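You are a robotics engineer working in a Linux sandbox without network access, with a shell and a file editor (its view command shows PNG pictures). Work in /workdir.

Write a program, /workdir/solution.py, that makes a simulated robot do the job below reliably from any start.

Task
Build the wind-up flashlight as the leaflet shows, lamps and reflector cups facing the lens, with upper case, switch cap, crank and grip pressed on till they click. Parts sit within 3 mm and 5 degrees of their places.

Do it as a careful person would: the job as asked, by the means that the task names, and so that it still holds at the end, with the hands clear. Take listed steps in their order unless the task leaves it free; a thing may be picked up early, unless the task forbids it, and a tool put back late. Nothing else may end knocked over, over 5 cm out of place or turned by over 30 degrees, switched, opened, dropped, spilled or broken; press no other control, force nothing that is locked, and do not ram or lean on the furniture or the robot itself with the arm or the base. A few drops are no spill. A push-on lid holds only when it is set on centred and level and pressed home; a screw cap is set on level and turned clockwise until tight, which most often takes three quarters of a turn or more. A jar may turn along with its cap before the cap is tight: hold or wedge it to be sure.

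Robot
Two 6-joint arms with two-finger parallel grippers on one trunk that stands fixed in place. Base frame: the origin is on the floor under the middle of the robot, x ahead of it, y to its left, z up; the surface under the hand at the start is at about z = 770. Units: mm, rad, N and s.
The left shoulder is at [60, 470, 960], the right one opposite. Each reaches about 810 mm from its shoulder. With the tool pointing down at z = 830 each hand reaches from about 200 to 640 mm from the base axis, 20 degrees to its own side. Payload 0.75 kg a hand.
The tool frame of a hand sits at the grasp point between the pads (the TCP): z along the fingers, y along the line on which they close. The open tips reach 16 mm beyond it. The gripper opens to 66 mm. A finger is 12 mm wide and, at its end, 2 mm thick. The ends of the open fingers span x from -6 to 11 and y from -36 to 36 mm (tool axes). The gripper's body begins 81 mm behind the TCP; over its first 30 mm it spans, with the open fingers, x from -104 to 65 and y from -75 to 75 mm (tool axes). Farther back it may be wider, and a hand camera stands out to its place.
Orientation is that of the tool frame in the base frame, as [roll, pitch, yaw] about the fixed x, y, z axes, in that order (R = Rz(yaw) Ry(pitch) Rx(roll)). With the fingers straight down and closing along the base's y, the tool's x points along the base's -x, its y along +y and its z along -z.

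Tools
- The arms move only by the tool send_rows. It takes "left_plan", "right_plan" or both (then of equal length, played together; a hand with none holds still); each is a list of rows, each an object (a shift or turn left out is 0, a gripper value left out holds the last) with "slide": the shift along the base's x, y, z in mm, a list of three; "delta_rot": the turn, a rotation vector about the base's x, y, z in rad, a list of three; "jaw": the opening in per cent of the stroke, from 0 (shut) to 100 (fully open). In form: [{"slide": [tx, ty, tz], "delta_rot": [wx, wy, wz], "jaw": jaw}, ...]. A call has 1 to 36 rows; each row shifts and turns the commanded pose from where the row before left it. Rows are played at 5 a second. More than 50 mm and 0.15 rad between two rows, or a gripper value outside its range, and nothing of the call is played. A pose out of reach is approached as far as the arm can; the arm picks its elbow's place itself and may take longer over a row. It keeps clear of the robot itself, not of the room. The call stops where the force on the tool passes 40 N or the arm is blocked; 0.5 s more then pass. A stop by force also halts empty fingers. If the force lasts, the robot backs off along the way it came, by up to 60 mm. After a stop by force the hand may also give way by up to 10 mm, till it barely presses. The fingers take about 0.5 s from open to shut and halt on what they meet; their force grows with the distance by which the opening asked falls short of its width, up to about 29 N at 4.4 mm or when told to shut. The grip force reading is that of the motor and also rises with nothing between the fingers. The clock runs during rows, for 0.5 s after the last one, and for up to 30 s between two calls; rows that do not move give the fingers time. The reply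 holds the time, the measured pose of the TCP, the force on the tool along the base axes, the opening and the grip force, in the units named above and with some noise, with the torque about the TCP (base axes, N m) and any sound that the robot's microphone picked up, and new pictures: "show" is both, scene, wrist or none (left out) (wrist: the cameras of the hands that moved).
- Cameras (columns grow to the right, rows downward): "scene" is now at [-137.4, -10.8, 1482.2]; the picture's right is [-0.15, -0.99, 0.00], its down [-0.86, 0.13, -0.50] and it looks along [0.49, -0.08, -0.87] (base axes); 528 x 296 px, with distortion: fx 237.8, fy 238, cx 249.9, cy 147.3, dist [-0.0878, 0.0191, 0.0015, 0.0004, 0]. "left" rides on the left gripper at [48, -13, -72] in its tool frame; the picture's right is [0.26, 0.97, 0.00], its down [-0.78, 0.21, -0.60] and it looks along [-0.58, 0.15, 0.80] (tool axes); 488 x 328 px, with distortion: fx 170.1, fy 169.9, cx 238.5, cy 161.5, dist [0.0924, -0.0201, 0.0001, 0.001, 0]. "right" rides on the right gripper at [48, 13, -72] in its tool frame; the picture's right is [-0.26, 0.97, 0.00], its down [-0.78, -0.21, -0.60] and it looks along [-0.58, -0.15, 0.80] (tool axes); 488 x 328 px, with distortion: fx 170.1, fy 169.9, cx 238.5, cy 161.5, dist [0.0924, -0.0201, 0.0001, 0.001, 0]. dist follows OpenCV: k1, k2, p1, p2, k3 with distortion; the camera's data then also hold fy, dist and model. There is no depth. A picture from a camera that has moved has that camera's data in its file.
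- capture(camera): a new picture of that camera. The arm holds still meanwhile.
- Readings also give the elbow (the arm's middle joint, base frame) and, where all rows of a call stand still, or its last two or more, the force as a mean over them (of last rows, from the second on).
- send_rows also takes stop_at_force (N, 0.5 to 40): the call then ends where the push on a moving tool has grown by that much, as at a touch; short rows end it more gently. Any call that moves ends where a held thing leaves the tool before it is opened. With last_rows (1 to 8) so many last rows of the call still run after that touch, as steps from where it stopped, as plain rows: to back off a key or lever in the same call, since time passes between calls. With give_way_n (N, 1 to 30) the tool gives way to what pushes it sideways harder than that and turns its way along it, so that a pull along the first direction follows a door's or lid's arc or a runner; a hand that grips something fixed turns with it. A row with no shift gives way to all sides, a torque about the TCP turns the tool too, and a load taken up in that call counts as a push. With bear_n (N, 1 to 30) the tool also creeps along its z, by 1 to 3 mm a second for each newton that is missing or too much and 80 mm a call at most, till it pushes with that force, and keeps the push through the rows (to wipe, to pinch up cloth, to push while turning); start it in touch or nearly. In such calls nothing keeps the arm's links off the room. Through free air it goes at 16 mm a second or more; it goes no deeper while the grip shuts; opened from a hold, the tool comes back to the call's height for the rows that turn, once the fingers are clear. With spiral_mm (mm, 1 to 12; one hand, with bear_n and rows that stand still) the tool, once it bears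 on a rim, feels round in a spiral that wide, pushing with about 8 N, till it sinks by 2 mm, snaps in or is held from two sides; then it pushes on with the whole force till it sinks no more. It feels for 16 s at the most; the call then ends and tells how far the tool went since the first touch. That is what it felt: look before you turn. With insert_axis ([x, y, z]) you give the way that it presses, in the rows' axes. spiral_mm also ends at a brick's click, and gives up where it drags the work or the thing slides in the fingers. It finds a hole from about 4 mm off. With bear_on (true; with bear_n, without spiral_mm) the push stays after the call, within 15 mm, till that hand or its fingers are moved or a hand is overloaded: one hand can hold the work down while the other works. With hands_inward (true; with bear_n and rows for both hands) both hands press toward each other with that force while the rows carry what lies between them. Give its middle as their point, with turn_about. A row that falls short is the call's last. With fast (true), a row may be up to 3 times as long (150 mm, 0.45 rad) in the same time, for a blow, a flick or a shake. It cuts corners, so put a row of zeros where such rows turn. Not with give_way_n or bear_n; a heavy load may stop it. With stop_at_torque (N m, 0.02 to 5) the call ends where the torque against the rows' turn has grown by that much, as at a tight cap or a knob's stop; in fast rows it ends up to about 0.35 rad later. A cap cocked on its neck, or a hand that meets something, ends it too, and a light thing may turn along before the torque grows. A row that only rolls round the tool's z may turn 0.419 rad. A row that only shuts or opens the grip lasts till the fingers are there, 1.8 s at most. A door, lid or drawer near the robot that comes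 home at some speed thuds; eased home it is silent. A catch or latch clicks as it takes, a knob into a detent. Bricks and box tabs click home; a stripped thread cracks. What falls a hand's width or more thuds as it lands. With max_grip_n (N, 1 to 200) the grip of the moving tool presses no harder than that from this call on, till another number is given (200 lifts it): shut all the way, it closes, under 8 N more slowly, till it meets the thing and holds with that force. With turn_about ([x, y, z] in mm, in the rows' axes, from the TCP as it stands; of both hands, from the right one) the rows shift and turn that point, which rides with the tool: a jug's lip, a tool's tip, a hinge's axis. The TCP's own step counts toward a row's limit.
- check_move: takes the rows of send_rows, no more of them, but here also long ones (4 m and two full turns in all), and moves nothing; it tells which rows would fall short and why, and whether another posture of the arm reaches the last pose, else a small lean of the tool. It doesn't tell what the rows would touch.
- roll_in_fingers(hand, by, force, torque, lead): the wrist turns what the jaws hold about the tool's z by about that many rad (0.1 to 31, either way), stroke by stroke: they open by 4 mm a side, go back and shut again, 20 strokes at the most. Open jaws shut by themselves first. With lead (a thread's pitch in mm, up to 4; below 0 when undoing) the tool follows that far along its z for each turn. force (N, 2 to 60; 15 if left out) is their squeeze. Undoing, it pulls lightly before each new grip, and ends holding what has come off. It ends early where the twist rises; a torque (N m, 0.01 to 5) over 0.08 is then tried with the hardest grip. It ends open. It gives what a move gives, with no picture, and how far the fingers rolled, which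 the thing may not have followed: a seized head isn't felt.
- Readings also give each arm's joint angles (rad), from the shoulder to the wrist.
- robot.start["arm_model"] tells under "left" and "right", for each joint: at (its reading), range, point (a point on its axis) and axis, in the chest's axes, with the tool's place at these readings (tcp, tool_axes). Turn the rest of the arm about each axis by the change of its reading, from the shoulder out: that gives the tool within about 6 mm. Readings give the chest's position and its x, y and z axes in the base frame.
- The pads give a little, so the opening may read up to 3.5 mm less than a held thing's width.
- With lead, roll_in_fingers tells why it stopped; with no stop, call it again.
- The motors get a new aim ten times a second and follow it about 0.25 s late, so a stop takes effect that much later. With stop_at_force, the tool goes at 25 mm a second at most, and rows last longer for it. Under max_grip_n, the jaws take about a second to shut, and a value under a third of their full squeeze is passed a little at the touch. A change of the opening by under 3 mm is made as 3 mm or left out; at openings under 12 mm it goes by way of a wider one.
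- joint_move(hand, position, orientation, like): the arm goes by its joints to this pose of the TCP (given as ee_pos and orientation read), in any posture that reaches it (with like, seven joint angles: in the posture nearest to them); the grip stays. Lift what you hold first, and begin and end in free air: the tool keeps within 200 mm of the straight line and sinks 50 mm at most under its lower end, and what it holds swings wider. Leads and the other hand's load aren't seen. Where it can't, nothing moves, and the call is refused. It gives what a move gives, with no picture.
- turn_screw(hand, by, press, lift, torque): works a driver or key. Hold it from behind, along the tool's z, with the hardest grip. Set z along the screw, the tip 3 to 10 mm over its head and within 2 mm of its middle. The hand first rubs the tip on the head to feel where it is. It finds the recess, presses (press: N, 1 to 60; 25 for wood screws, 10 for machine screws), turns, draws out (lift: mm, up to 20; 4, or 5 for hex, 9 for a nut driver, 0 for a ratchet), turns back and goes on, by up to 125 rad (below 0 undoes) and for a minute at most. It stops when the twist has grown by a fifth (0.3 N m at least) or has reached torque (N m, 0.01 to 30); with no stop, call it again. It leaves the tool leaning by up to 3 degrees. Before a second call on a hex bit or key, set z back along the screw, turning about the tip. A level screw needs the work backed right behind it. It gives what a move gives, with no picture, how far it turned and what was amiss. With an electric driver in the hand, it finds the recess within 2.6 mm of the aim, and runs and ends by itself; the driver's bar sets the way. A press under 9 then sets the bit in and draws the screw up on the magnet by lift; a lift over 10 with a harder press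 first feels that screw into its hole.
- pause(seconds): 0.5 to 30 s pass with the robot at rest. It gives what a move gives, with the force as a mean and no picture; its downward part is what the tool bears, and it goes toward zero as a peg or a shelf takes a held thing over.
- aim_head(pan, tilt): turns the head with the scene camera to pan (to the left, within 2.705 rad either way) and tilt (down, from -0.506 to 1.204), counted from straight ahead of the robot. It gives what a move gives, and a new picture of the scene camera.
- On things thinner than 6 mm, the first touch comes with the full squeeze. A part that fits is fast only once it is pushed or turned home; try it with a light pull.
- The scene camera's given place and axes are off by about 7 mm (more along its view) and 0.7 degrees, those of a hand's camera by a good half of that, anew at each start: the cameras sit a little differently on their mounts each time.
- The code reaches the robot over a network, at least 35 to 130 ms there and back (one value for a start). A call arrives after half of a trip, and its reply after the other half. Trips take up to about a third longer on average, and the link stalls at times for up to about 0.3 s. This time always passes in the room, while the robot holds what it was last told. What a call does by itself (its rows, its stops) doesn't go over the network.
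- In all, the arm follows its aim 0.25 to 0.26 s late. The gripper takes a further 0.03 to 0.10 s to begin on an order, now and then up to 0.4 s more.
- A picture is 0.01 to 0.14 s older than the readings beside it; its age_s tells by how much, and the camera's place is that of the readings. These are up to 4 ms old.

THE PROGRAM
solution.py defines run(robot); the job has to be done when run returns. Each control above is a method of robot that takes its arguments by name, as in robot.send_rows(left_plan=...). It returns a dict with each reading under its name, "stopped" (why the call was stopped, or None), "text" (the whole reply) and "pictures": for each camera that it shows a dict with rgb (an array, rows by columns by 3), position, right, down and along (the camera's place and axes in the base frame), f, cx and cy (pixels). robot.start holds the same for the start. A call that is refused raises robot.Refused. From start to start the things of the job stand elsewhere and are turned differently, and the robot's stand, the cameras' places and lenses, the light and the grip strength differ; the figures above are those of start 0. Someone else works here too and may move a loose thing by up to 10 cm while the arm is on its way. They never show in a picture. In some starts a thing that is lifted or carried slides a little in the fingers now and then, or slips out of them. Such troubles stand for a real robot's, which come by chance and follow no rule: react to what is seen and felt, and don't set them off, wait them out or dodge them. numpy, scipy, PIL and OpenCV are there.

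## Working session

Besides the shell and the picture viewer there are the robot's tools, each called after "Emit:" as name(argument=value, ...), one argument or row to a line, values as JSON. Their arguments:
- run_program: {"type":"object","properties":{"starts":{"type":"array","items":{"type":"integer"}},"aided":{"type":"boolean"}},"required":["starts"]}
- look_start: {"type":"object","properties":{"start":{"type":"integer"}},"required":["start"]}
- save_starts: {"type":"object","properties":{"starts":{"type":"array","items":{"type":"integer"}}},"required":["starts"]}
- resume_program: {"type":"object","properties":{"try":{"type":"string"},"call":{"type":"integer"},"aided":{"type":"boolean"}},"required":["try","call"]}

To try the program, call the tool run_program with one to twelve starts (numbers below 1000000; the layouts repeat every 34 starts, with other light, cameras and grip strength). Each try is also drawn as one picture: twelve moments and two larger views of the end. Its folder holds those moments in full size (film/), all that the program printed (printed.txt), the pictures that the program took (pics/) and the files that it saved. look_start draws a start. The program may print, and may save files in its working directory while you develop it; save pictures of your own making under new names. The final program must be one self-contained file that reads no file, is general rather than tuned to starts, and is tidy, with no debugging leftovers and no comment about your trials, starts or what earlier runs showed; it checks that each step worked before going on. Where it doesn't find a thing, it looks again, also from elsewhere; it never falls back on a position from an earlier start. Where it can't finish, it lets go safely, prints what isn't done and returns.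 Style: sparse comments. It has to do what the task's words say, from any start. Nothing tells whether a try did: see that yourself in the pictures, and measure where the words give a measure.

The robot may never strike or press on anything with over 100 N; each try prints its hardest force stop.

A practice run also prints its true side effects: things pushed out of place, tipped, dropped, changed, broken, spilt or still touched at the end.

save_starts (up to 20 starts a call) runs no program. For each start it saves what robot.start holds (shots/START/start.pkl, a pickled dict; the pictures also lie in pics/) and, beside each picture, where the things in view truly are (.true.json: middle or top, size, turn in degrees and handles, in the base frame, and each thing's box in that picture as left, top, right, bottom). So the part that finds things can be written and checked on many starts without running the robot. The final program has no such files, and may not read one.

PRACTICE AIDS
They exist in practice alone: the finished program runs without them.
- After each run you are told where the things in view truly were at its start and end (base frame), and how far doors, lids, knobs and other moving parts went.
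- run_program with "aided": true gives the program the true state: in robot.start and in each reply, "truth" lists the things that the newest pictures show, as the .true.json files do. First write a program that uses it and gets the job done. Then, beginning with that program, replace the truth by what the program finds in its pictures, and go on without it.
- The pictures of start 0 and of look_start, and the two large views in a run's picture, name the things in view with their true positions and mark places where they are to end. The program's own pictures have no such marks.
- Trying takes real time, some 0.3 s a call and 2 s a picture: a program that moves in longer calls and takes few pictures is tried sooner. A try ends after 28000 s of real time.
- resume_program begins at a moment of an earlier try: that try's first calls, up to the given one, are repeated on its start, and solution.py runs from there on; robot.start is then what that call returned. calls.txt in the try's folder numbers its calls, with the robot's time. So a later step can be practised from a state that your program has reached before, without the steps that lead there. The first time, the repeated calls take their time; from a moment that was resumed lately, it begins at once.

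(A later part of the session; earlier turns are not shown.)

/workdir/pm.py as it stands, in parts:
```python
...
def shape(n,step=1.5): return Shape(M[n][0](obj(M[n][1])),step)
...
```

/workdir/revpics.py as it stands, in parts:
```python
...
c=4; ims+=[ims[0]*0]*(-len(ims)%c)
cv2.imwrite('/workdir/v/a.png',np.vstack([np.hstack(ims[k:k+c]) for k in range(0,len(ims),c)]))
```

Emit:
run_program(
  starts=[272,273,275,277,279,283,285,288,302,304],
)

```text
start 272: the program ran to its end; ended at 1942 s after 999 calls; force stops 0; side effects: none; picture: runs/053_start272/film.png
truly, at the start (base frame, mm): dynamo middle [303.0, 185.0, 791.0], turned 111.0 degrees; storage cell middle [359.0, 199.0, 789.0], turned 135.0 degrees; storage cell middle [383.0, 251.0, 789.0], turned -106.0 degrees; small gear middle [444.0, 388.0, 779.0], turned -43.0 degrees; middle gear middle [345.0, 366.0, 781.0], turned 5.0 degrees; drive gear middle [274.0, 279.0, 792.0], turned -115.0 degrees; lamp board middle [420.0, -65.0, 794.0], turned -90.0 degrees; triple reflector middle [496.0, -178.0, 776.0], turned 14.0 degrees; front lens middle [420.0, -125.0, 794.0], turned -90.0 degrees; upper case middle [310.0, 70.0, 792.0], turned -90.0 degrees; switch cap middle [267.0, -205.0, 783.0], turned -155.0 degrees; winding crank middle [259.0, -77.0, 786.0], turned 79.0 degrees; crank grip middle [323.0, -48.0, 786.0], turned 54.0 degrees; assembly board middle [360.0, 70.0, 779.0], turned -90.0 degrees; lower case middle [420.0, 70.0, 796.0], turned -90.0 degrees; flat battery box middle [558.0, -135.0, 791.0], turned -81.0 degrees
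truly, at the end (base frame, mm): upper case middle [420.0, 69.0, 812.0], turned -90.0 degrees; switch cap middle [420.0, 17.0, 824.0], turned 117.0 degrees; winding crank middle [422.0, 26.0, 833.0], turned 95.0 degrees; crank grip middle [425.0, -1.0, 843.0], turned 159.0 degrees; dead battery middle [298.0, 480.0, 798.0], turned 147.0 degrees; new white battery middle [262.0, 480.0, 798.0], turned 147.0 degrees; dead battery middle [298.0, 525.0, 798.0], turned 147.0 degrees; new white battery middle [262.0, 525.0, 798.0], turned 147.0 degrees; battery stand middle [280.0, 525.0, 781.0], turned -90.0 degrees; dead battery middle [298.0, 570.0, 798.0], turned 147.0 degrees; new white battery middle [262.0, 570.0, 798.0], turned 147.0 degrees; rechargeable battery middle [561.0, -449.0, 779.0], turned -14.0 degrees; rechargeable battery box middle [575.0, -416.0, 791.0], turned -104.0 degrees; sponge middle [565.0, -530.0, 786.0]; rechargeable battery middle [576.0, -440.0, 779.0], turned 168.0 degrees; untested alkaline battery middle [542.0, -306.0, 779.0], turned 17.0 degrees
truly, parts that move: test key slides from 0 (shut) to 2 (open) mm: -0 at the start, -0 to -0 on the way, -0 at the end
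The flashlight is built.

start 273: the program ran to its end; ended at 4658 s after 2076 calls; force stops 0; side effects: none; picture: runs/053_start273/film.png
truly, at the start (base frame, mm): dynamo middle [507.0, 132.0, 791.0], turned -157.0 degrees; storage cell middle [535.0, 302.0, 780.0], turned 138.0 degrees; storage cell middle [426.0, 240.0, 789.0], turned -132.0 degrees; small gear middle [462.0, 337.0, 779.0], turned -23.0 degrees; middle gear middle [527.0, 217.0, 783.0], turned 122.0 degrees; drive gear middle [316.0, 226.0, 792.0], turned 171.0 degrees; lamp board middle [470.0, -115.0, 794.0], turned -90.0 degrees; triple reflector middle [347.0, -228.0, 794.0], turned 143.0 degrees; front lens middle [470.0, -175.0, 794.0], turned -90.0 degrees; upper case middle [345.0, 72.0, 792.0], turned 108.0 degrees; switch cap middle [420.0, -273.0, 774.0], turned 116.0 degrees; winding crank middle [371.0, -132.0, 786.0], turned -141.0 degrees; crank grip middle [546.0, -36.0, 779.0], turned -5.0 degrees; assembly board middle [410.0, 20.0, 779.0], turned -90.0 degrees; lower case middle [470.0, 20.0, 796.0], turned -90.0 degrees; dead battery middle [348.0, 430.0, 798.0], turned 147.0 degrees
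truly, at the end (base frame, mm): triple reflector middle [472.0, -41.0, 798.0], turned -90.0 degrees; front lens middle [472.0, -51.0, 798.0], turned -90.0 degrees; upper case middle [469.0, 17.0, 817.0], turned -93.0 degrees; winding crank middle [436.0, -2.0, 823.0], turned 8.0 degrees; battery stand middle [330.0, 475.0, 781.0], turned -90.0 degrees; untested alkaline battery middle [592.0, -356.0, 779.0], turned 17.0 degrees; test battery box middle [592.0, -330.0, 791.0], turned -95.0 degrees; untested alkaline battery middle [589.0, -317.0, 779.0], turned 157.0 degrees; rechargeable battery box middle [625.0, -466.0, 791.0], turned -104.0 degrees; rechargeable battery middle [626.0, -490.0, 779.0], turned 168.0 degrees; untested alkaline battery middle [600.0, -295.0, 779.0], turned -3.0 degrees; sponge middle [615.0, -580.0, 786.0]; flat battery box middle [608.0, -185.0, 791.0], turned -81.0 degrees
truly, parts that move: test key slides from 0 (shut) to 2 (open) mm: -0 at the start, -0 to -0 on the way, -0 at the end; tester contact spring slides from 0 (shut) to 3 (open) mm: -0 at the start, -0 to -0 on the way, -0 at the end
grip: the grip is no longer there
grip: the grip is no longer there
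Stopped: the grip does not go into its place. Not mounted: grip

start 275: the program ran to its end; ended at 1828 s after 935 calls; force stops 0; side effects: none; picture: runs/053_start275/film.png
truly, at the start (base frame, mm): dynamo middle [354.0, 208.0, 791.0], turned -128.0 degrees; storage cell middle [540.0, 199.0, 777.0], turned -93.0 degrees; storage cell middle [474.0, 312.0, 789.0], turned -70.0 degrees; small gear middle [478.0, 249.0, 788.0], turned 83.0 degrees; middle gear middle [364.0, 338.0, 786.0], turned 25.0 degrees; drive gear middle [530.0, 323.0, 789.0], turned 13.0 degrees; lamp board middle [470.0, -65.0, 794.0], turned -90.0 degrees; triple reflector middle [496.0, -203.0, 794.0], turned 31.0 degrees; front lens middle [470.0, -125.0, 794.0], turned -90.0 degrees; upper case middle [360.0, 70.0, 792.0], turned -90.0 degrees; winding crank middle [404.0, -75.0, 786.0], turned 28.0 degrees; crank grip middle [448.0, -198.0, 786.0], turned 106.0 degrees; assembly board middle [410.0, 70.0, 779.0], turned -90.0 degrees; lower case middle [470.0, 70.0, 796.0], turned -90.0 degrees; flashlight leaflet middle [672.0, 173.0, 903.0], turned -90.0 degrees; flat battery box middle [608.0, -135.0, 791.0], turned -81.0 degrees
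truly, at the end (base frame, mm): upper case middle [472.0, 74.0, 812.0], turned -89.0 degrees; switch cap middle [473.0, 22.0, 824.0], turned -9.0 degrees; winding crank middle [473.0, 31.0, 833.0], turned 92.0 degrees; crank grip middle [474.0, 3.0, 843.0], turned -102.0 degrees; new white battery middle [312.0, 480.0, 798.0], turned 147.0 degrees; dead battery middle [348.0, 480.0, 798.0], turned 147.0 degrees; new white battery middle [312.0, 525.0, 798.0], turned 147.0 degrees; dead battery middle [348.0, 525.0, 798.0], turned 147.0 degrees; battery stand middle [330.0, 525.0, 781.0], turned -90.0 degrees; new white battery middle [312.0, 570.0, 798.0], turned 147.0 degrees; dead battery middle [348.0, 570.0, 798.0], turned 147.0 degrees; untested alkaline battery middle [592.0, -306.0, 779.0], turned 17.0 degrees; test battery box middle [592.0, -280.0, 791.0], turned -95.0 degrees; rechargeable battery box middle [625.0, -416.0, 791.0], turned -104.0 degrees; rechargeable battery middle [626.0, -440.0, 779.0], turned 168.0 degrees; untested alkaline battery middle [589.0, -267.0, 779.0], turned 157.0 degrees
The flashlight is built.

start 277: the program ran to its end; ended at 1760 s after 878 calls; force stops 0; side effects: none; picture: runs/053_start277/film.png
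truly, at the start (base frame, mm): dynamo middle [296.0, 77.0, 791.0], turned 65.0 degrees; storage cell middle [256.0, -48.0, 789.0], turned 39.0 degrees; small gear middle [373.0, 116.0, 788.0], turned -169.0 degrees; middle gear middle [352.0, 232.0, 786.0], turned -155.0 degrees; drive gear middle [469.0, 111.0, 792.0], turned 12.0 degrees; lamp board middle [420.0, -165.0, 794.0], turned -90.0 degrees; triple reflector middle [260.0, -130.0, 794.0], turned -76.0 degrees; front lens middle [420.0, -225.0, 794.0], turned -90.0 degrees; upper case middle [310.0, -30.0, 792.0], turned -90.0 degrees; switch cap middle [254.0, -319.0, 774.0], turned -14.0 degrees; winding crank middle [338.0, -227.0, 786.0], turned -59.0 degrees; crank grip middle [413.0, -285.0, 786.0], turned -144.0 degrees; assembly board middle [360.0, -30.0, 779.0], turned -90.0 degrees; lower case middle [420.0, -30.0, 796.0], turned -90.0 degrees; flat battery box middle [558.0, -235.0, 791.0], turned -81.0 degrees; untested alkaline battery middle [539.0, -367.0, 779.0], turned 157.0 degrees
truly, at the end (base frame, mm): dynamo middle [420.0, 22.0, 795.0], turned 74.0 degrees; storage cell middle [436.0, -63.0, 793.0], turned 22.0 degrees; small gear middle [420.0, 2.0, 805.0], turned -168.0 degrees; middle gear middle [420.0, -21.0, 808.0], turned -67.0 degrees; drive gear middle [421.0, -48.0, 818.0], turned 15.0 degrees; lamp board middle [421.0, -80.0, 798.0], turned -90.0 degrees; triple reflector middle [421.0, -90.0, 798.0], turned -90.0 degrees; front lens middle [421.0, -101.0, 798.0], turned -90.0 degrees; upper case middle [420.0, -30.0, 812.0], turned -89.0 degrees; winding crank middle [423.0, -73.0, 833.0], turned 94.0 degrees; crank grip middle [425.0, -101.0, 843.0], turned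 150.0 degrees; new white battery middle [262.0, 470.0, 798.0], turned 147.0 degrees; battery stand middle [280.0, 425.0, 781.0], turned -90.0 degrees; untested alkaline battery middle [542.0, -406.0, 779.0], turned 17.0 degrees; test battery box middle [542.0, -380.0, 791.0], turned -95.0 degrees; untested alkaline battery middle [539.0, -367.0, 779.0], turned 157.0 degrees
The flashlight is built.

start 279: the program ran to its end; ended at 1855 s after 937 calls; force stops 0; side effects: none; picture: runs/053_start279/film.png
truly, at the start (base frame, mm): dynamo middle [406.0, 177.0, 791.0], turned 98.0 degrees; storage cell middle [631.0, 13.0, 780.0], turned 65.0 degrees; storage cell middle [572.0, 334.0, 780.0], turned 137.0 degrees; small gear middle [536.0, 208.0, 788.0], turned -78.0 degrees; middle gear middle [463.0, 129.0, 786.0], turned 22.0 degrees; drive gear middle [502.0, 283.0, 792.0], turned 77.0 degrees; lamp board middle [570.0, -115.0, 794.0], turned -90.0 degrees; triple reflector middle [644.0, -250.0, 776.0], turned -27.0 degrees; front lens middle [570.0, -175.0, 794.0], turned -90.0 degrees; upper case middle [460.0, 20.0, 792.0], turned -90.0 degrees; switch cap middle [569.0, -85.0, 783.0], turned 41.0 degrees; winding crank middle [435.0, -87.0, 786.0], turned 14.0 degrees; crank grip middle [408.0, -27.0, 786.0], turned -6.0 degrees; assembly board middle [510.0, 20.0, 779.0], turned -90.0 degrees; lower case middle [570.0, 20.0, 796.0], turned -90.0 degrees; new white battery middle [412.0, 430.0, 798.0], turned 147.0 degrees
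truly, at the end (base frame, mm): upper case middle [571.0, 21.0, 812.0], turned -88.0 degrees; winding crank middle [573.0, -22.0, 833.0], turned 93.0 degrees; crank grip middle [574.0, -50.0, 843.0], turned -122.0 degrees; new white battery middle [412.0, 520.0, 798.0], turned 147.0 degrees; battery stand middle [430.0, 475.0, 781.0], turned -90.0 degrees; dead battery middle [448.0, 520.0, 798.0], turned 147.0 degrees; test battery box middle [692.0, -330.0, 791.0], turned -95.0 degrees
truly, parts that move: test key slides from 0 (shut) to 2 (open) mm: -0 at the start, -0 to -0 on the way, -0 at the end
The flashlight is built.

start 283: the program ran to its end; ended at 1921 s after 946 calls; force stops 0; side effects: none; picture: runs/053_start283/film.png
truly, at the start (base frame, mm): dynamo middle [371.0, 104.0, 791.0], turned -142.0 degrees; storage cell middle [392.0, 184.0, 789.0], turned -54.0 degrees; storage cell middle [499.0, 226.0, 789.0], turned 93.0 degrees; small gear middle [427.0, 232.0, 788.0], turned -150.0 degrees; middle gear middle [296.0, 158.0, 784.0], turned 122.0 degrees; drive gear middle [452.0, 111.0, 792.0], turned 74.0 degrees; lamp board middle [470.0, -165.0, 794.0], turned -90.0 degrees; triple reflector middle [492.0, -267.0, 794.0], turned -68.0 degrees; front lens middle [470.0, -225.0, 794.0], turned -90.0 degrees; upper case middle [308.0, -33.0, 791.0], turned -90.0 degrees; switch cap middle [393.0, -188.0, 783.0], turned -84.0 degrees; winding crank middle [322.0, -324.0, 782.0], turned 92.0 degrees; crank grip middle [526.0, -328.0, 777.0], turned -65.0 degrees; assembly board middle [410.0, -30.0, 779.0], turned -90.0 degrees; lower case middle [470.0, -30.0, 796.0], turned -90.0 degrees; new white battery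 middle [312.0, 380.0, 798.0], turned 147.0 degrees
truly, at the end (base frame, mm): storage cell middle [456.0, -62.0, 793.0], turned -91.0 degrees; storage cell middle [486.0, -63.0, 793.0], turned 6.0 degrees; small gear middle [471.0, 4.0, 805.0], turned 38.0 degrees; middle gear middle [471.0, -20.0, 808.0], turned -118.0 degrees; drive gear middle [471.0, -47.0, 818.0], turned -7.0 degrees; lamp board middle [472.0, -78.0, 798.0], turned -90.0 degrees; triple reflector middle [471.0, -89.0, 798.0], turned -90.0 degrees; front lens middle [472.0, -99.0, 798.0], turned 90.0 degrees; upper case middle [471.0, -28.0, 812.0], turned -89.0 degrees; winding crank middle [471.0, -72.0, 833.0], turned 90.0 degrees; crank grip middle [471.0, -99.0, 843.0], turned -85.0 degrees; battery stand middle [330.0, 425.0, 781.0], turned -90.0 degrees; untested alkaline battery middle [592.0, -406.0, 779.0], turned 17.0 degrees; test battery box middle [592.0, -380.0, 791.0], turned -95.0 degrees; untested alkaline battery middle [589.0, -367.0, 779.0], turned 157.0 degrees; untested alkaline battery middle [600.0, -345.0, 779.0], turned -3.0 degrees
truly, parts that move: test key slides from 0 (shut) to 2 (open) mm: -0 at the start, -0 to -0 on the way, -0 at the end
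The flashlight is built.

start 285: the program ran to its end; ended at 1915 s after 983 calls; force stops 0; side effects: none; picture: runs/053_start285/film.png
truly, at the start (base frame, mm): dynamo middle [310.0, 189.0, 791.0], turned -107.0 degrees; storage cell middle [483.0, 177.0, 789.0], turned 174.0 degrees; storage cell middle [425.0, 382.0, 780.0], turned 134.0 degrees; small gear middle [459.0, 340.0, 788.0], turned 174.0 degrees; middle gear middle [322.0, -103.0, 786.0], turned 38.0 degrees; drive gear middle [358.0, 225.0, 792.0], turned 82.0 degrees; lamp board middle [470.0, -65.0, 794.0], turned -90.0 degrees; triple reflector middle [467.0, -228.0, 791.0], turned 22.0 degrees; front lens middle [470.0, -125.0, 794.0], turned -90.0 degrees; upper case middle [346.0, 40.0, 792.0], turned 92.0 degrees; switch cap middle [533.0, -131.0, 774.0], turned -83.0 degrees; winding crank middle [385.0, -87.0, 786.0], turned 93.0 degrees; crank grip middle [320.0, -162.0, 786.0], turned 46.0 degrees; assembly board middle [410.0, 70.0, 779.0], turned -90.0 degrees; lower case middle [470.0, 70.0, 796.0], turned -90.0 degrees; flat battery box middle [608.0, -135.0, 791.0], turned -81.0 degrees
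truly, at the end (base frame, mm): upper case middle [471.0, 71.0, 812.0], turned -88.0 degrees; switch cap middle [472.0, 19.0, 824.0], turned -39.0 degrees; winding crank middle [472.0, 28.0, 833.0], turned 91.0 degrees; crank grip middle [472.0, 1.0, 843.0], turned -168.0 degrees; new white battery middle [312.0, 480.0, 798.0], turned 147.0 degrees; dead battery middle [348.0, 480.0, 798.0], turned 147.0 degrees; new white battery middle [312.0, 525.0, 798.0], turned 147.0 degrees; dead battery middle [348.0, 525.0, 798.0], turned 147.0 degrees; battery stand middle [330.0, 525.0, 781.0], turned -90.0 degrees; new white battery middle [312.0, 570.0, 798.0], turned 147.0 degrees; dead battery middle [348.0, 570.0, 798.0], turned 147.0 degrees; untested alkaline battery middle [592.0, -306.0, 779.0], turned 17.0 degrees; rechargeable battery box middle [625.0, -416.0, 791.0], turned -104.0 degrees; sponge middle [615.0, -530.0, 786.0]; rechargeable battery middle [626.0, -440.0, 779.0], turned 168.0 degrees; test battery box middle [592.0, -280.0, 791.0], turned -95.0 degrees
truly, parts that move: test key slides from 0 (shut) to 2 (open) mm: -0 at the start, -0 to -0 on the way, -0 at the end
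dynamo: the lower case had tipped in its jig
The flashlight is built.

start 288: the program ran to its end; ended at 1862 s after 934 calls; force stops 0; side effects: none; picture: runs/053_start288/film.png
truly, at the start (base frame, mm): dynamo middle [517.0, 136.0, 791.0], turned -155.0 degrees; storage cell middle [443.0, 86.0, 789.0], turned -98.0 degrees; storage cell middle [415.0, 303.0, 780.0], turned -147.0 degrees; small gear middle [431.0, 163.0, 788.0], turned -42.0 degrees; middle gear middle [347.0, 121.0, 786.0], turned 2.0 degrees; drive gear middle [319.0, 222.0, 792.0], turned 36.0 degrees; lamp board middle [470.0, -165.0, 794.0], turned -90.0 degrees; triple reflector middle [380.0, -335.0, 781.0], turned -32.0 degrees; front lens middle [470.0, -225.0, 794.0], turned -90.0 degrees; upper case middle [360.0, -30.0, 792.0], turned -90.0 degrees; switch cap middle [415.0, -159.0, 783.0], turned 147.0 degrees; winding crank middle [351.0, -162.0, 786.0], turned 13.0 degrees; crank grip middle [379.0, -270.0, 786.0], turned 17.0 degrees; assembly board middle [410.0, -30.0, 779.0], turned -90.0 degrees; lower case middle [470.0, -30.0, 796.0], turned -90.0 degrees; flashlight leaflet middle [659.0, 58.0, 903.0], turned -86.0 degrees
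truly, at the end (base frame, mm): dynamo middle [470.0, 22.0, 795.0], turned 163.0 degrees; storage cell middle [455.0, -64.0, 793.0], turned -143.0 degrees; storage cell middle [485.0, -64.0, 793.0], turned 48.0 degrees; small gear middle [470.0, 2.0, 805.0], turned -86.0 degrees; middle gear middle [470.0, -21.0, 808.0], turned -175.0 degrees; drive gear middle [470.0, -48.0, 818.0], turned -160.0 degrees; lamp board middle [470.0, -80.0, 798.0], turned -90.0 degrees; triple reflector middle [470.0, -90.0, 798.0], turned -90.0 degrees; front lens middle [470.0, -100.0, 798.0], turned -90.0 degrees; upper case middle [470.0, -30.0, 812.0], turned -90.0 degrees; switch cap middle [470.0, -82.0, 824.0], turned 149.0 degrees; winding crank middle [472.0, -73.0, 833.0], turned 94.0 degrees; crank grip middle [474.0, -101.0, 843.0], turned 138.0 degrees; new white battery middle [312.0, 425.0, 798.0], turned 147.0 degrees; new white battery middle [312.0, 380.0, 798.0], turned 147.0 degrees; dead battery middle [348.0, 425.0, 798.0], turned 147.0 degrees
crank: the fingers are blocked
The flashlight is built.

start 302: the program ran to its end; ended at 1816 s after 912 calls; force stops 0; side effects: none; picture: runs/053_start302/film.png
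truly, at the start (base frame, mm): dynamo middle [252.0, 97.0, 791.0], turned -37.0 degrees; storage cell middle [379.0, 242.0, 789.0], turned 160.0 degrees; small gear middle [446.0, 249.0, 788.0], turned 78.0 degrees; middle gear middle [367.0, 194.0, 786.0], turned 139.0 degrees; drive gear middle [467.0, 359.0, 789.0], turned -141.0 degrees; lamp board middle [420.0, -65.0, 794.0], turned -90.0 degrees; triple reflector middle [264.0, -103.0, 794.0], turned -116.0 degrees; front lens middle [420.0, -125.0, 794.0], turned -90.0 degrees; upper case middle [310.0, 70.0, 792.0], turned -90.0 degrees; switch cap middle [444.0, -152.0, 783.0], turned 161.0 degrees; winding crank middle [495.0, -110.0, 777.0], turned -122.0 degrees; crank grip middle [374.0, -60.0, 786.0], turned -14.0 degrees; assembly board middle [360.0, 70.0, 779.0], turned -90.0 degrees; lower case middle [420.0, 70.0, 796.0], turned -90.0 degrees; flashlight leaflet middle [612.0, 160.0, 903.0], turned -89.0 degrees; flat battery box middle [558.0, -135.0, 791.0], turned -81.0 degrees
truly, at the end (base frame, mm): upper case middle [420.0, 71.0, 812.0], turned -91.0 degrees; switch cap middle [419.0, 19.0, 824.0], turned 175.0 degrees; winding crank middle [424.0, 28.0, 832.0], turned 97.0 degrees; crank grip middle [428.0, 0.0, 843.0], turned 157.0 degrees; new white battery middle [262.0, 480.0, 798.0], turned 147.0 degrees; dead battery middle [298.0, 525.0, 798.0], turned 147.0 degrees; new white battery middle [262.0, 525.0, 798.0], turned 147.0 degrees; battery stand middle [280.0, 525.0, 781.0], turned -90.0 degrees; dead battery middle [298.0, 570.0, 798.0], turned 147.0 degrees; new white battery middle [262.0, 570.0, 798.0], turned 147.0 degrees; rechargeable battery middle [562.0,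 -449.0, 779.0], turned -14.0 degrees; rechargeable battery box middle [575.0, -416.0, 791.0], turned -104.0 degrees; untested alkaline battery middle [542.0, -306.0, 779.0], turned 17.0 degrees; rechargeable battery middle [576.0, -440.0, 779.0], turned 168.0 degrees; sponge middle [565.0, -530.0, 786.0]; rechargeable battery middle [578.0, -391.0, 779.0], turned -38.0 degrees
truly, parts that move: test key slides from 0 (shut) to 2 (open) mm: -0 at the start, -0 to -0 on the way, -0 at the end
The flashlight is built.

start 304: the program ran to its end; ended at 2376 s after 934 calls; force stops 0; side effects: none; picture: runs/053_start304/film.png
truly, at the start (base frame, mm): dynamo middle [406.0, 202.0, 791.0], turned -67.0 degrees; storage cell middle [353.0, 129.0, 789.0], turned 84.0 degrees; storage cell middle [557.0, 223.0, 789.0], turned -65.0 degrees; small gear middle [494.0, 151.0, 788.0], turned 164.0 degrees; middle gear middle [580.0, -109.0, 782.0], turned 90.0 degrees; drive gear middle [421.0, 91.0, 792.0], turned 93.0 degrees; lamp board middle [520.0, -165.0, 794.0], turned -90.0 degrees; triple reflector middle [585.0, -148.0, 791.0], turned -89.0 degrees; front lens middle [520.0, -225.0, 794.0], turned -90.0 degrees; upper case middle [404.0, -64.0, 792.0], turned 93.0 degrees; switch cap middle [414.0, -336.0, 774.0], turned -16.0 degrees; winding crank middle [575.0, -284.0, 782.0], turned -81.0 degrees; crank grip middle [469.0, -329.0, 777.0], turned -112.0 degrees; assembly board middle [460.0, -30.0, 779.0], turned -90.0 degrees; lower case middle [520.0, -30.0, 796.0], turned -90.0 degrees; new white battery middle [362.0, 380.0, 798.0], turned 147.0 degrees
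truly, at the end (base frame, mm): dynamo middle [520.0, 23.0, 795.0], turned 29.0 degrees; storage cell middle [533.0, -65.0, 794.0], turned 12.0 degrees; small gear middle [520.0, 3.0, 805.0], turned -171.0 degrees; middle gear middle [520.0, -21.0, 808.0], turned 152.0 degrees; drive gear middle [520.0, -47.0, 818.0], turned 88.0 degrees; lamp board middle [519.0, -80.0, 798.0], turned -90.0 degrees; triple reflector middle [520.0, -89.0, 798.0], turned -90.0 degrees; front lens middle [519.0, -100.0, 798.0], turned -90.0 degrees; upper case middle [404.0, -64.0, 792.0], turned 93.0 degrees; switch cap middle [414.0, -336.0, 774.0], turned -16.0 degrees; winding crank middle [576.0, -284.0, 781.0], turned -83.0 degrees; crank grip middle [469.0, -329.0, 777.0], turned -112.0 degrees; dead battery middle [398.0, 380.0, 798.0], turned 147.0 degrees; battery stand middle [380.0, 425.0, 781.0], turned -90.0 degrees; untested alkaline battery middle [642.0, -406.0, 779.0], turned 17.0 degrees; test battery box middle [642.0, -380.0, 791.0], turned -95.0 degrees
truly, parts that move: test key slides from 0 (shut) to 2 (open) mm: -0 at the start, -0 to -0 on the way, -0 at the end; grey torch zoom head slides from 0 (shut) to 14 (open) mm: 0 at the start, 0 to 0 on the way, 0 at the end
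Stopped: the first cell was not found. Not mounted: first cell, upper case, switch cap, crank, grip
```

```bash
cd /workdir; ls runs/053_start273/pics | wc -l; ls runs/053_start304/pics | wc -l; ls runs/053_start304/pics | sort -n | tr '\n' ' ' | cut -c1-3500; cat stub.py; wc -l src/*.py rig.py
```

```text
1084
582
000_left.json 000_left.png 000_right.json 000_right.png 000_scene.json 000_scene.png 004_scene.json 004_scene.png 006_left.json 006_left.png 011_left.json 011_left.png 015_left.json 015_left.png 018_left.json 018_left.png 020_left.json 020_left.png 023_left.json 023_left.png 025_left.json 025_left.png 028_left.json 028_left.png 031_left.json 031_left.png 035_right.json 035_right.png 038_right.json 038_right.png 042_right.json 042_right.png 045_right.json 045_right.png 048_right.json 048_right.png 050_right.json 050_right.png 053_right.json 053_right.png 055_right.json 055_right.png 058_right.json 058_right.png 062_left.json 062_left.png 065_left.json 065_left.png 069_left.json 069_left.png 072_left.json 072_left.png 074_left.json 074_left.png 078_left.json 078_left.png 080_left.json 080_left.png 082_left.json 082_left.png 095_left.json 095_left.png 097_left.json 097_left.png 114_left.json 114_left.png 117_left.json 117_left.png 119_left.json 119_left.png 123_left.json 123_left.png 125_left.json 125_left.png 129_left.json 129_left.png 133_right.json 133_right.png 135_right.json 135_right.png 152_right.json 152_right.png 154_right.json 154_right.png 172_right.json 172_right.png 174_right.json 174_right.png 178_right.json 178_right.png 182_left.json 182_left.png 184_left.json 184_left.png 186_left.json 186_left.png 189_left.json 189_left.png 191_left.json 191_left.png 203_left.json 203_left.png 206_left.json 206_left.png 222_left.json 222_left.png 225_left.json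 225_left.png 227_left.json 227_left.png 229_left.json 229_left.png 232_left.json 232_left.png 235_left.json 235_left.png 237_left.json 237_left.png 239_left.json 239_left.png 253_left.json 253_left.png 255_left.json 255_left.png 274_left.json 274_left.png 276_left.json 276_left.png 278_left.json 278_left.png 280_left.json 280_left.png 284_left.json 284_left.png 288_right.json 288_right.png 290_right.json 290_right.png 304_right.json 304_right.png 306_right.json 306_right.png 319_right.json 319_right.png 321_right.json 321_right.png 323_right.json 323_right.png 328_left.json 328_left.png 330_left.json 330_left.png 332_left.json 332_left.png 335_right.json 335_right.png 337_right.json 337_right.png 358_right.json 358_right.png 360_right.json 360_right.png 386_right.json 386_right.png 388_right.json 388_right.png 391_right.json 391_right.png 393_right.json 393_right.png 396_right.json 396_right.png 399_right.json 399_right.png 401_right.json 401_right.png 403_right.json 403_right.png 422_right.json 422_right.png 424_right.json 424_right.png 452_right.json 452_right.png 456_right.json 456_right.png 459_right.json 459_right.png 461_right.json 461_right.png 464_right.json 464_right.png 467_right.json 467_right.png 471_right.json 471_right.png 473_right.json 473_right.png 492_right.json 492_right.png 494_right.json 494_right.png 515_right.json 515_right.png 517_right.json 517_right.png 519_right.json 519_right.png 522_right.json 522_right.png 524_right.json 524_right.png 527_right.json 527_right.png 529_right.json 529_right.png 531_right.json 531_right.png 543_right.json 543_right.png 545_right.json 545_right.png 571_right.json 571_right.png 573_right.json 573_right.png 576_right.json 576_right.png 578_right.json 578_right.png 581_right.json 581_right.png 584_right.json 584_right.png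 586_right.json 586_right.png 588_right.json 588_right.png 591_right.json 591_right.png 593_right.json 593_right.png 596_right.json 596_right.png 599_right.json 599_right.png 601_right.json 601_right.png 603_ri
import sys; sys.path.insert(0,'/workdir'); import rig
def run(robot): rig.start(robot)
    84 src/a_geom.py
   128 src/b_shape.py
   293 src/c_view.py
   186 src/d_models.py
   128 src/e_kinematics.py
   234 src/f_arm.py
   268 src/g_plan.py
   256 src/h_search.py
   767 src/i_job.py
   165 rig.py
  2509 total
```

View /workdir/runs/053_start273/film.png

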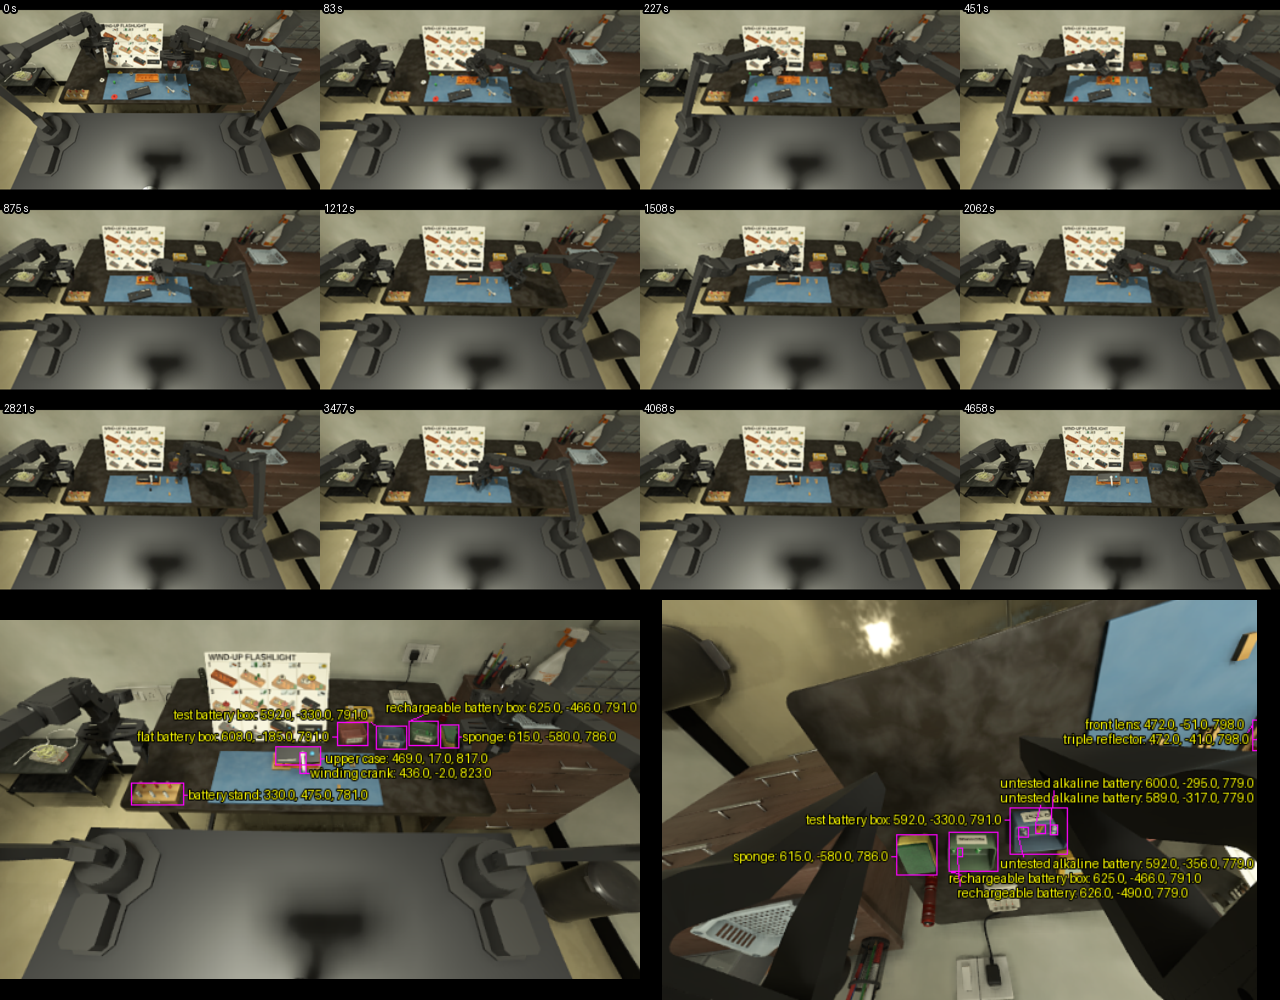

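```bash
cd /workdir && cat > sheet.py <<'E'
import sys,glob,cv2,numpy as np,os
run,a,b=sys.argv[1],int(sys.argv[2]),int(sys.argv[3]); step=int(sys.argv[4]) if len(sys.argv)>4 else 1
cols=int(sys.argv[5]) if len(sys.argv)>5 else 6
num=lambda f:int(os.path.basename(f).split('_')[0])
fs=sorted([f for f in glob.glob('/workdir/runs/%s/pics/*.png'%run) if 'scene' not in f and a<=num(f)<=b],key=num)[::step]
ims=[]
for f in fs:
    im=cv2.imread(f)[::-1,::-1]; h,w=im.shape[:2]
    W=1320//cols
    im=cv2.resize(im[h//2-80:h//2+120,w//2-125:w//2+135],(W,W*200//260),interpolation=cv2.INTER_CUBIC)
    im=np.uint8(255*(im/255.)**.7); cv2.putText(im,os.path.basename(f)[:-4].replace('_left','L').replace('_right','R'),(3,14),0,.5,(0,255,255),1); ims.append(im)
ims+=[ims[0]*0]*(-len(ims)%cols)
cv2.imwrite('/workdir/v/a.png',np.vstack([np.hstack(ims[k:k+cols]) for k in range(0,len(ims),cols)])); print(len(fs))
E
awk '$2>1000 && $2<1900 && NR%25==0' runs/053_start273/calls.txt | tr '\n' ';'; python sheet.py 053_start273 600 900 2
```

```text
500 1049.1 s send_rows;525 1118.7 s send_rows;550 1143.1 s send_rows;575 1178.7 s send_rows;600 1239.2 s send_rows;625 1269.9 s send_rows;650 1355.4 s send_rows;675 1387.5 s send_rows;700 1440.4 s send_rows;725 1478.8 s send_rows;750 1544.3 s send_rows;775 1590.2 s send_rows;800 1639.9 s send_rows;825 1691.3 s send_rows;850 1749.2 s send_rows;875 1790.8 s send_rows;900 1820.7 s send_rows;925 1895.2 s send_rows;27
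```

View /workdir/v/a.png

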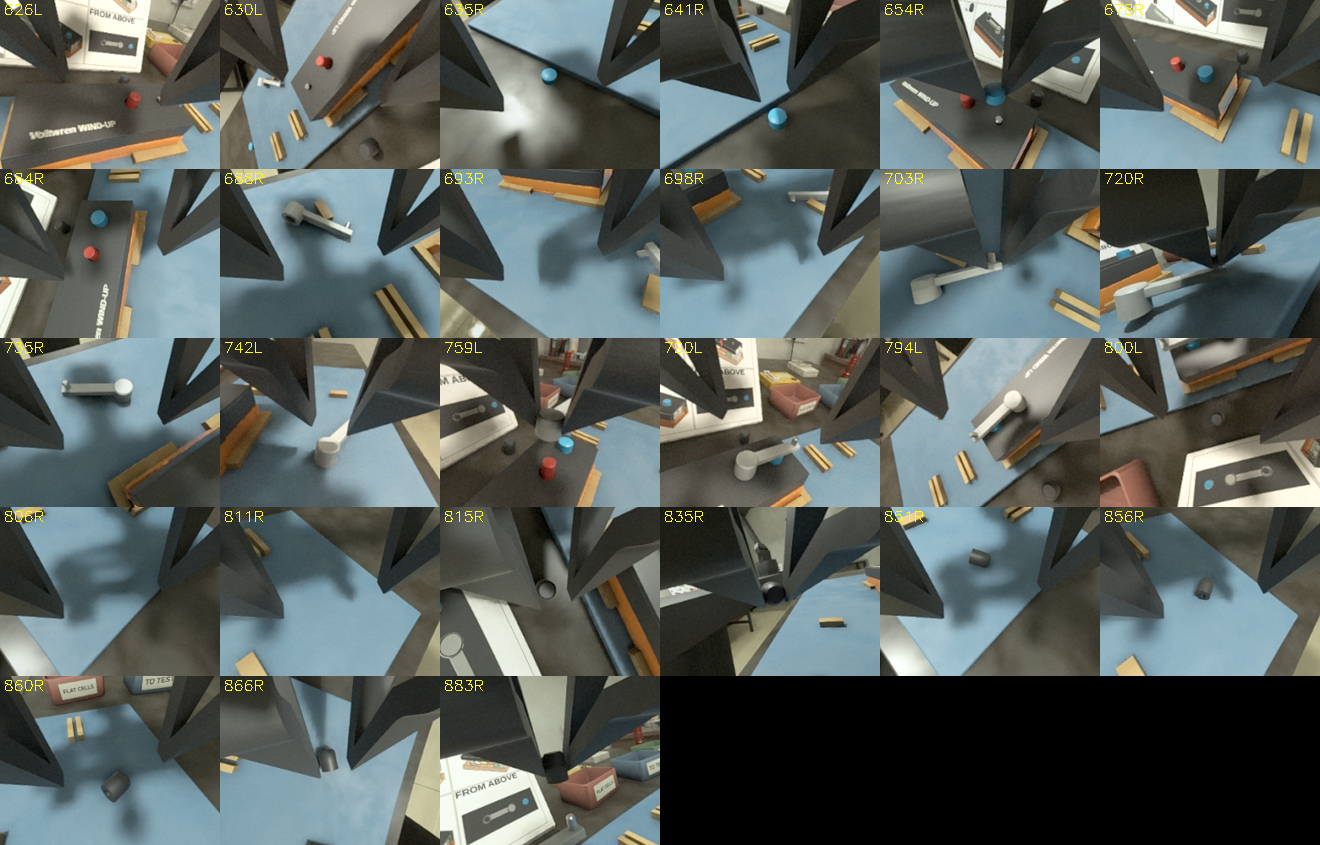

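```bash
cd /workdir && python sheet.py 053_start273 880 1130 1 7
```

```text
39
```

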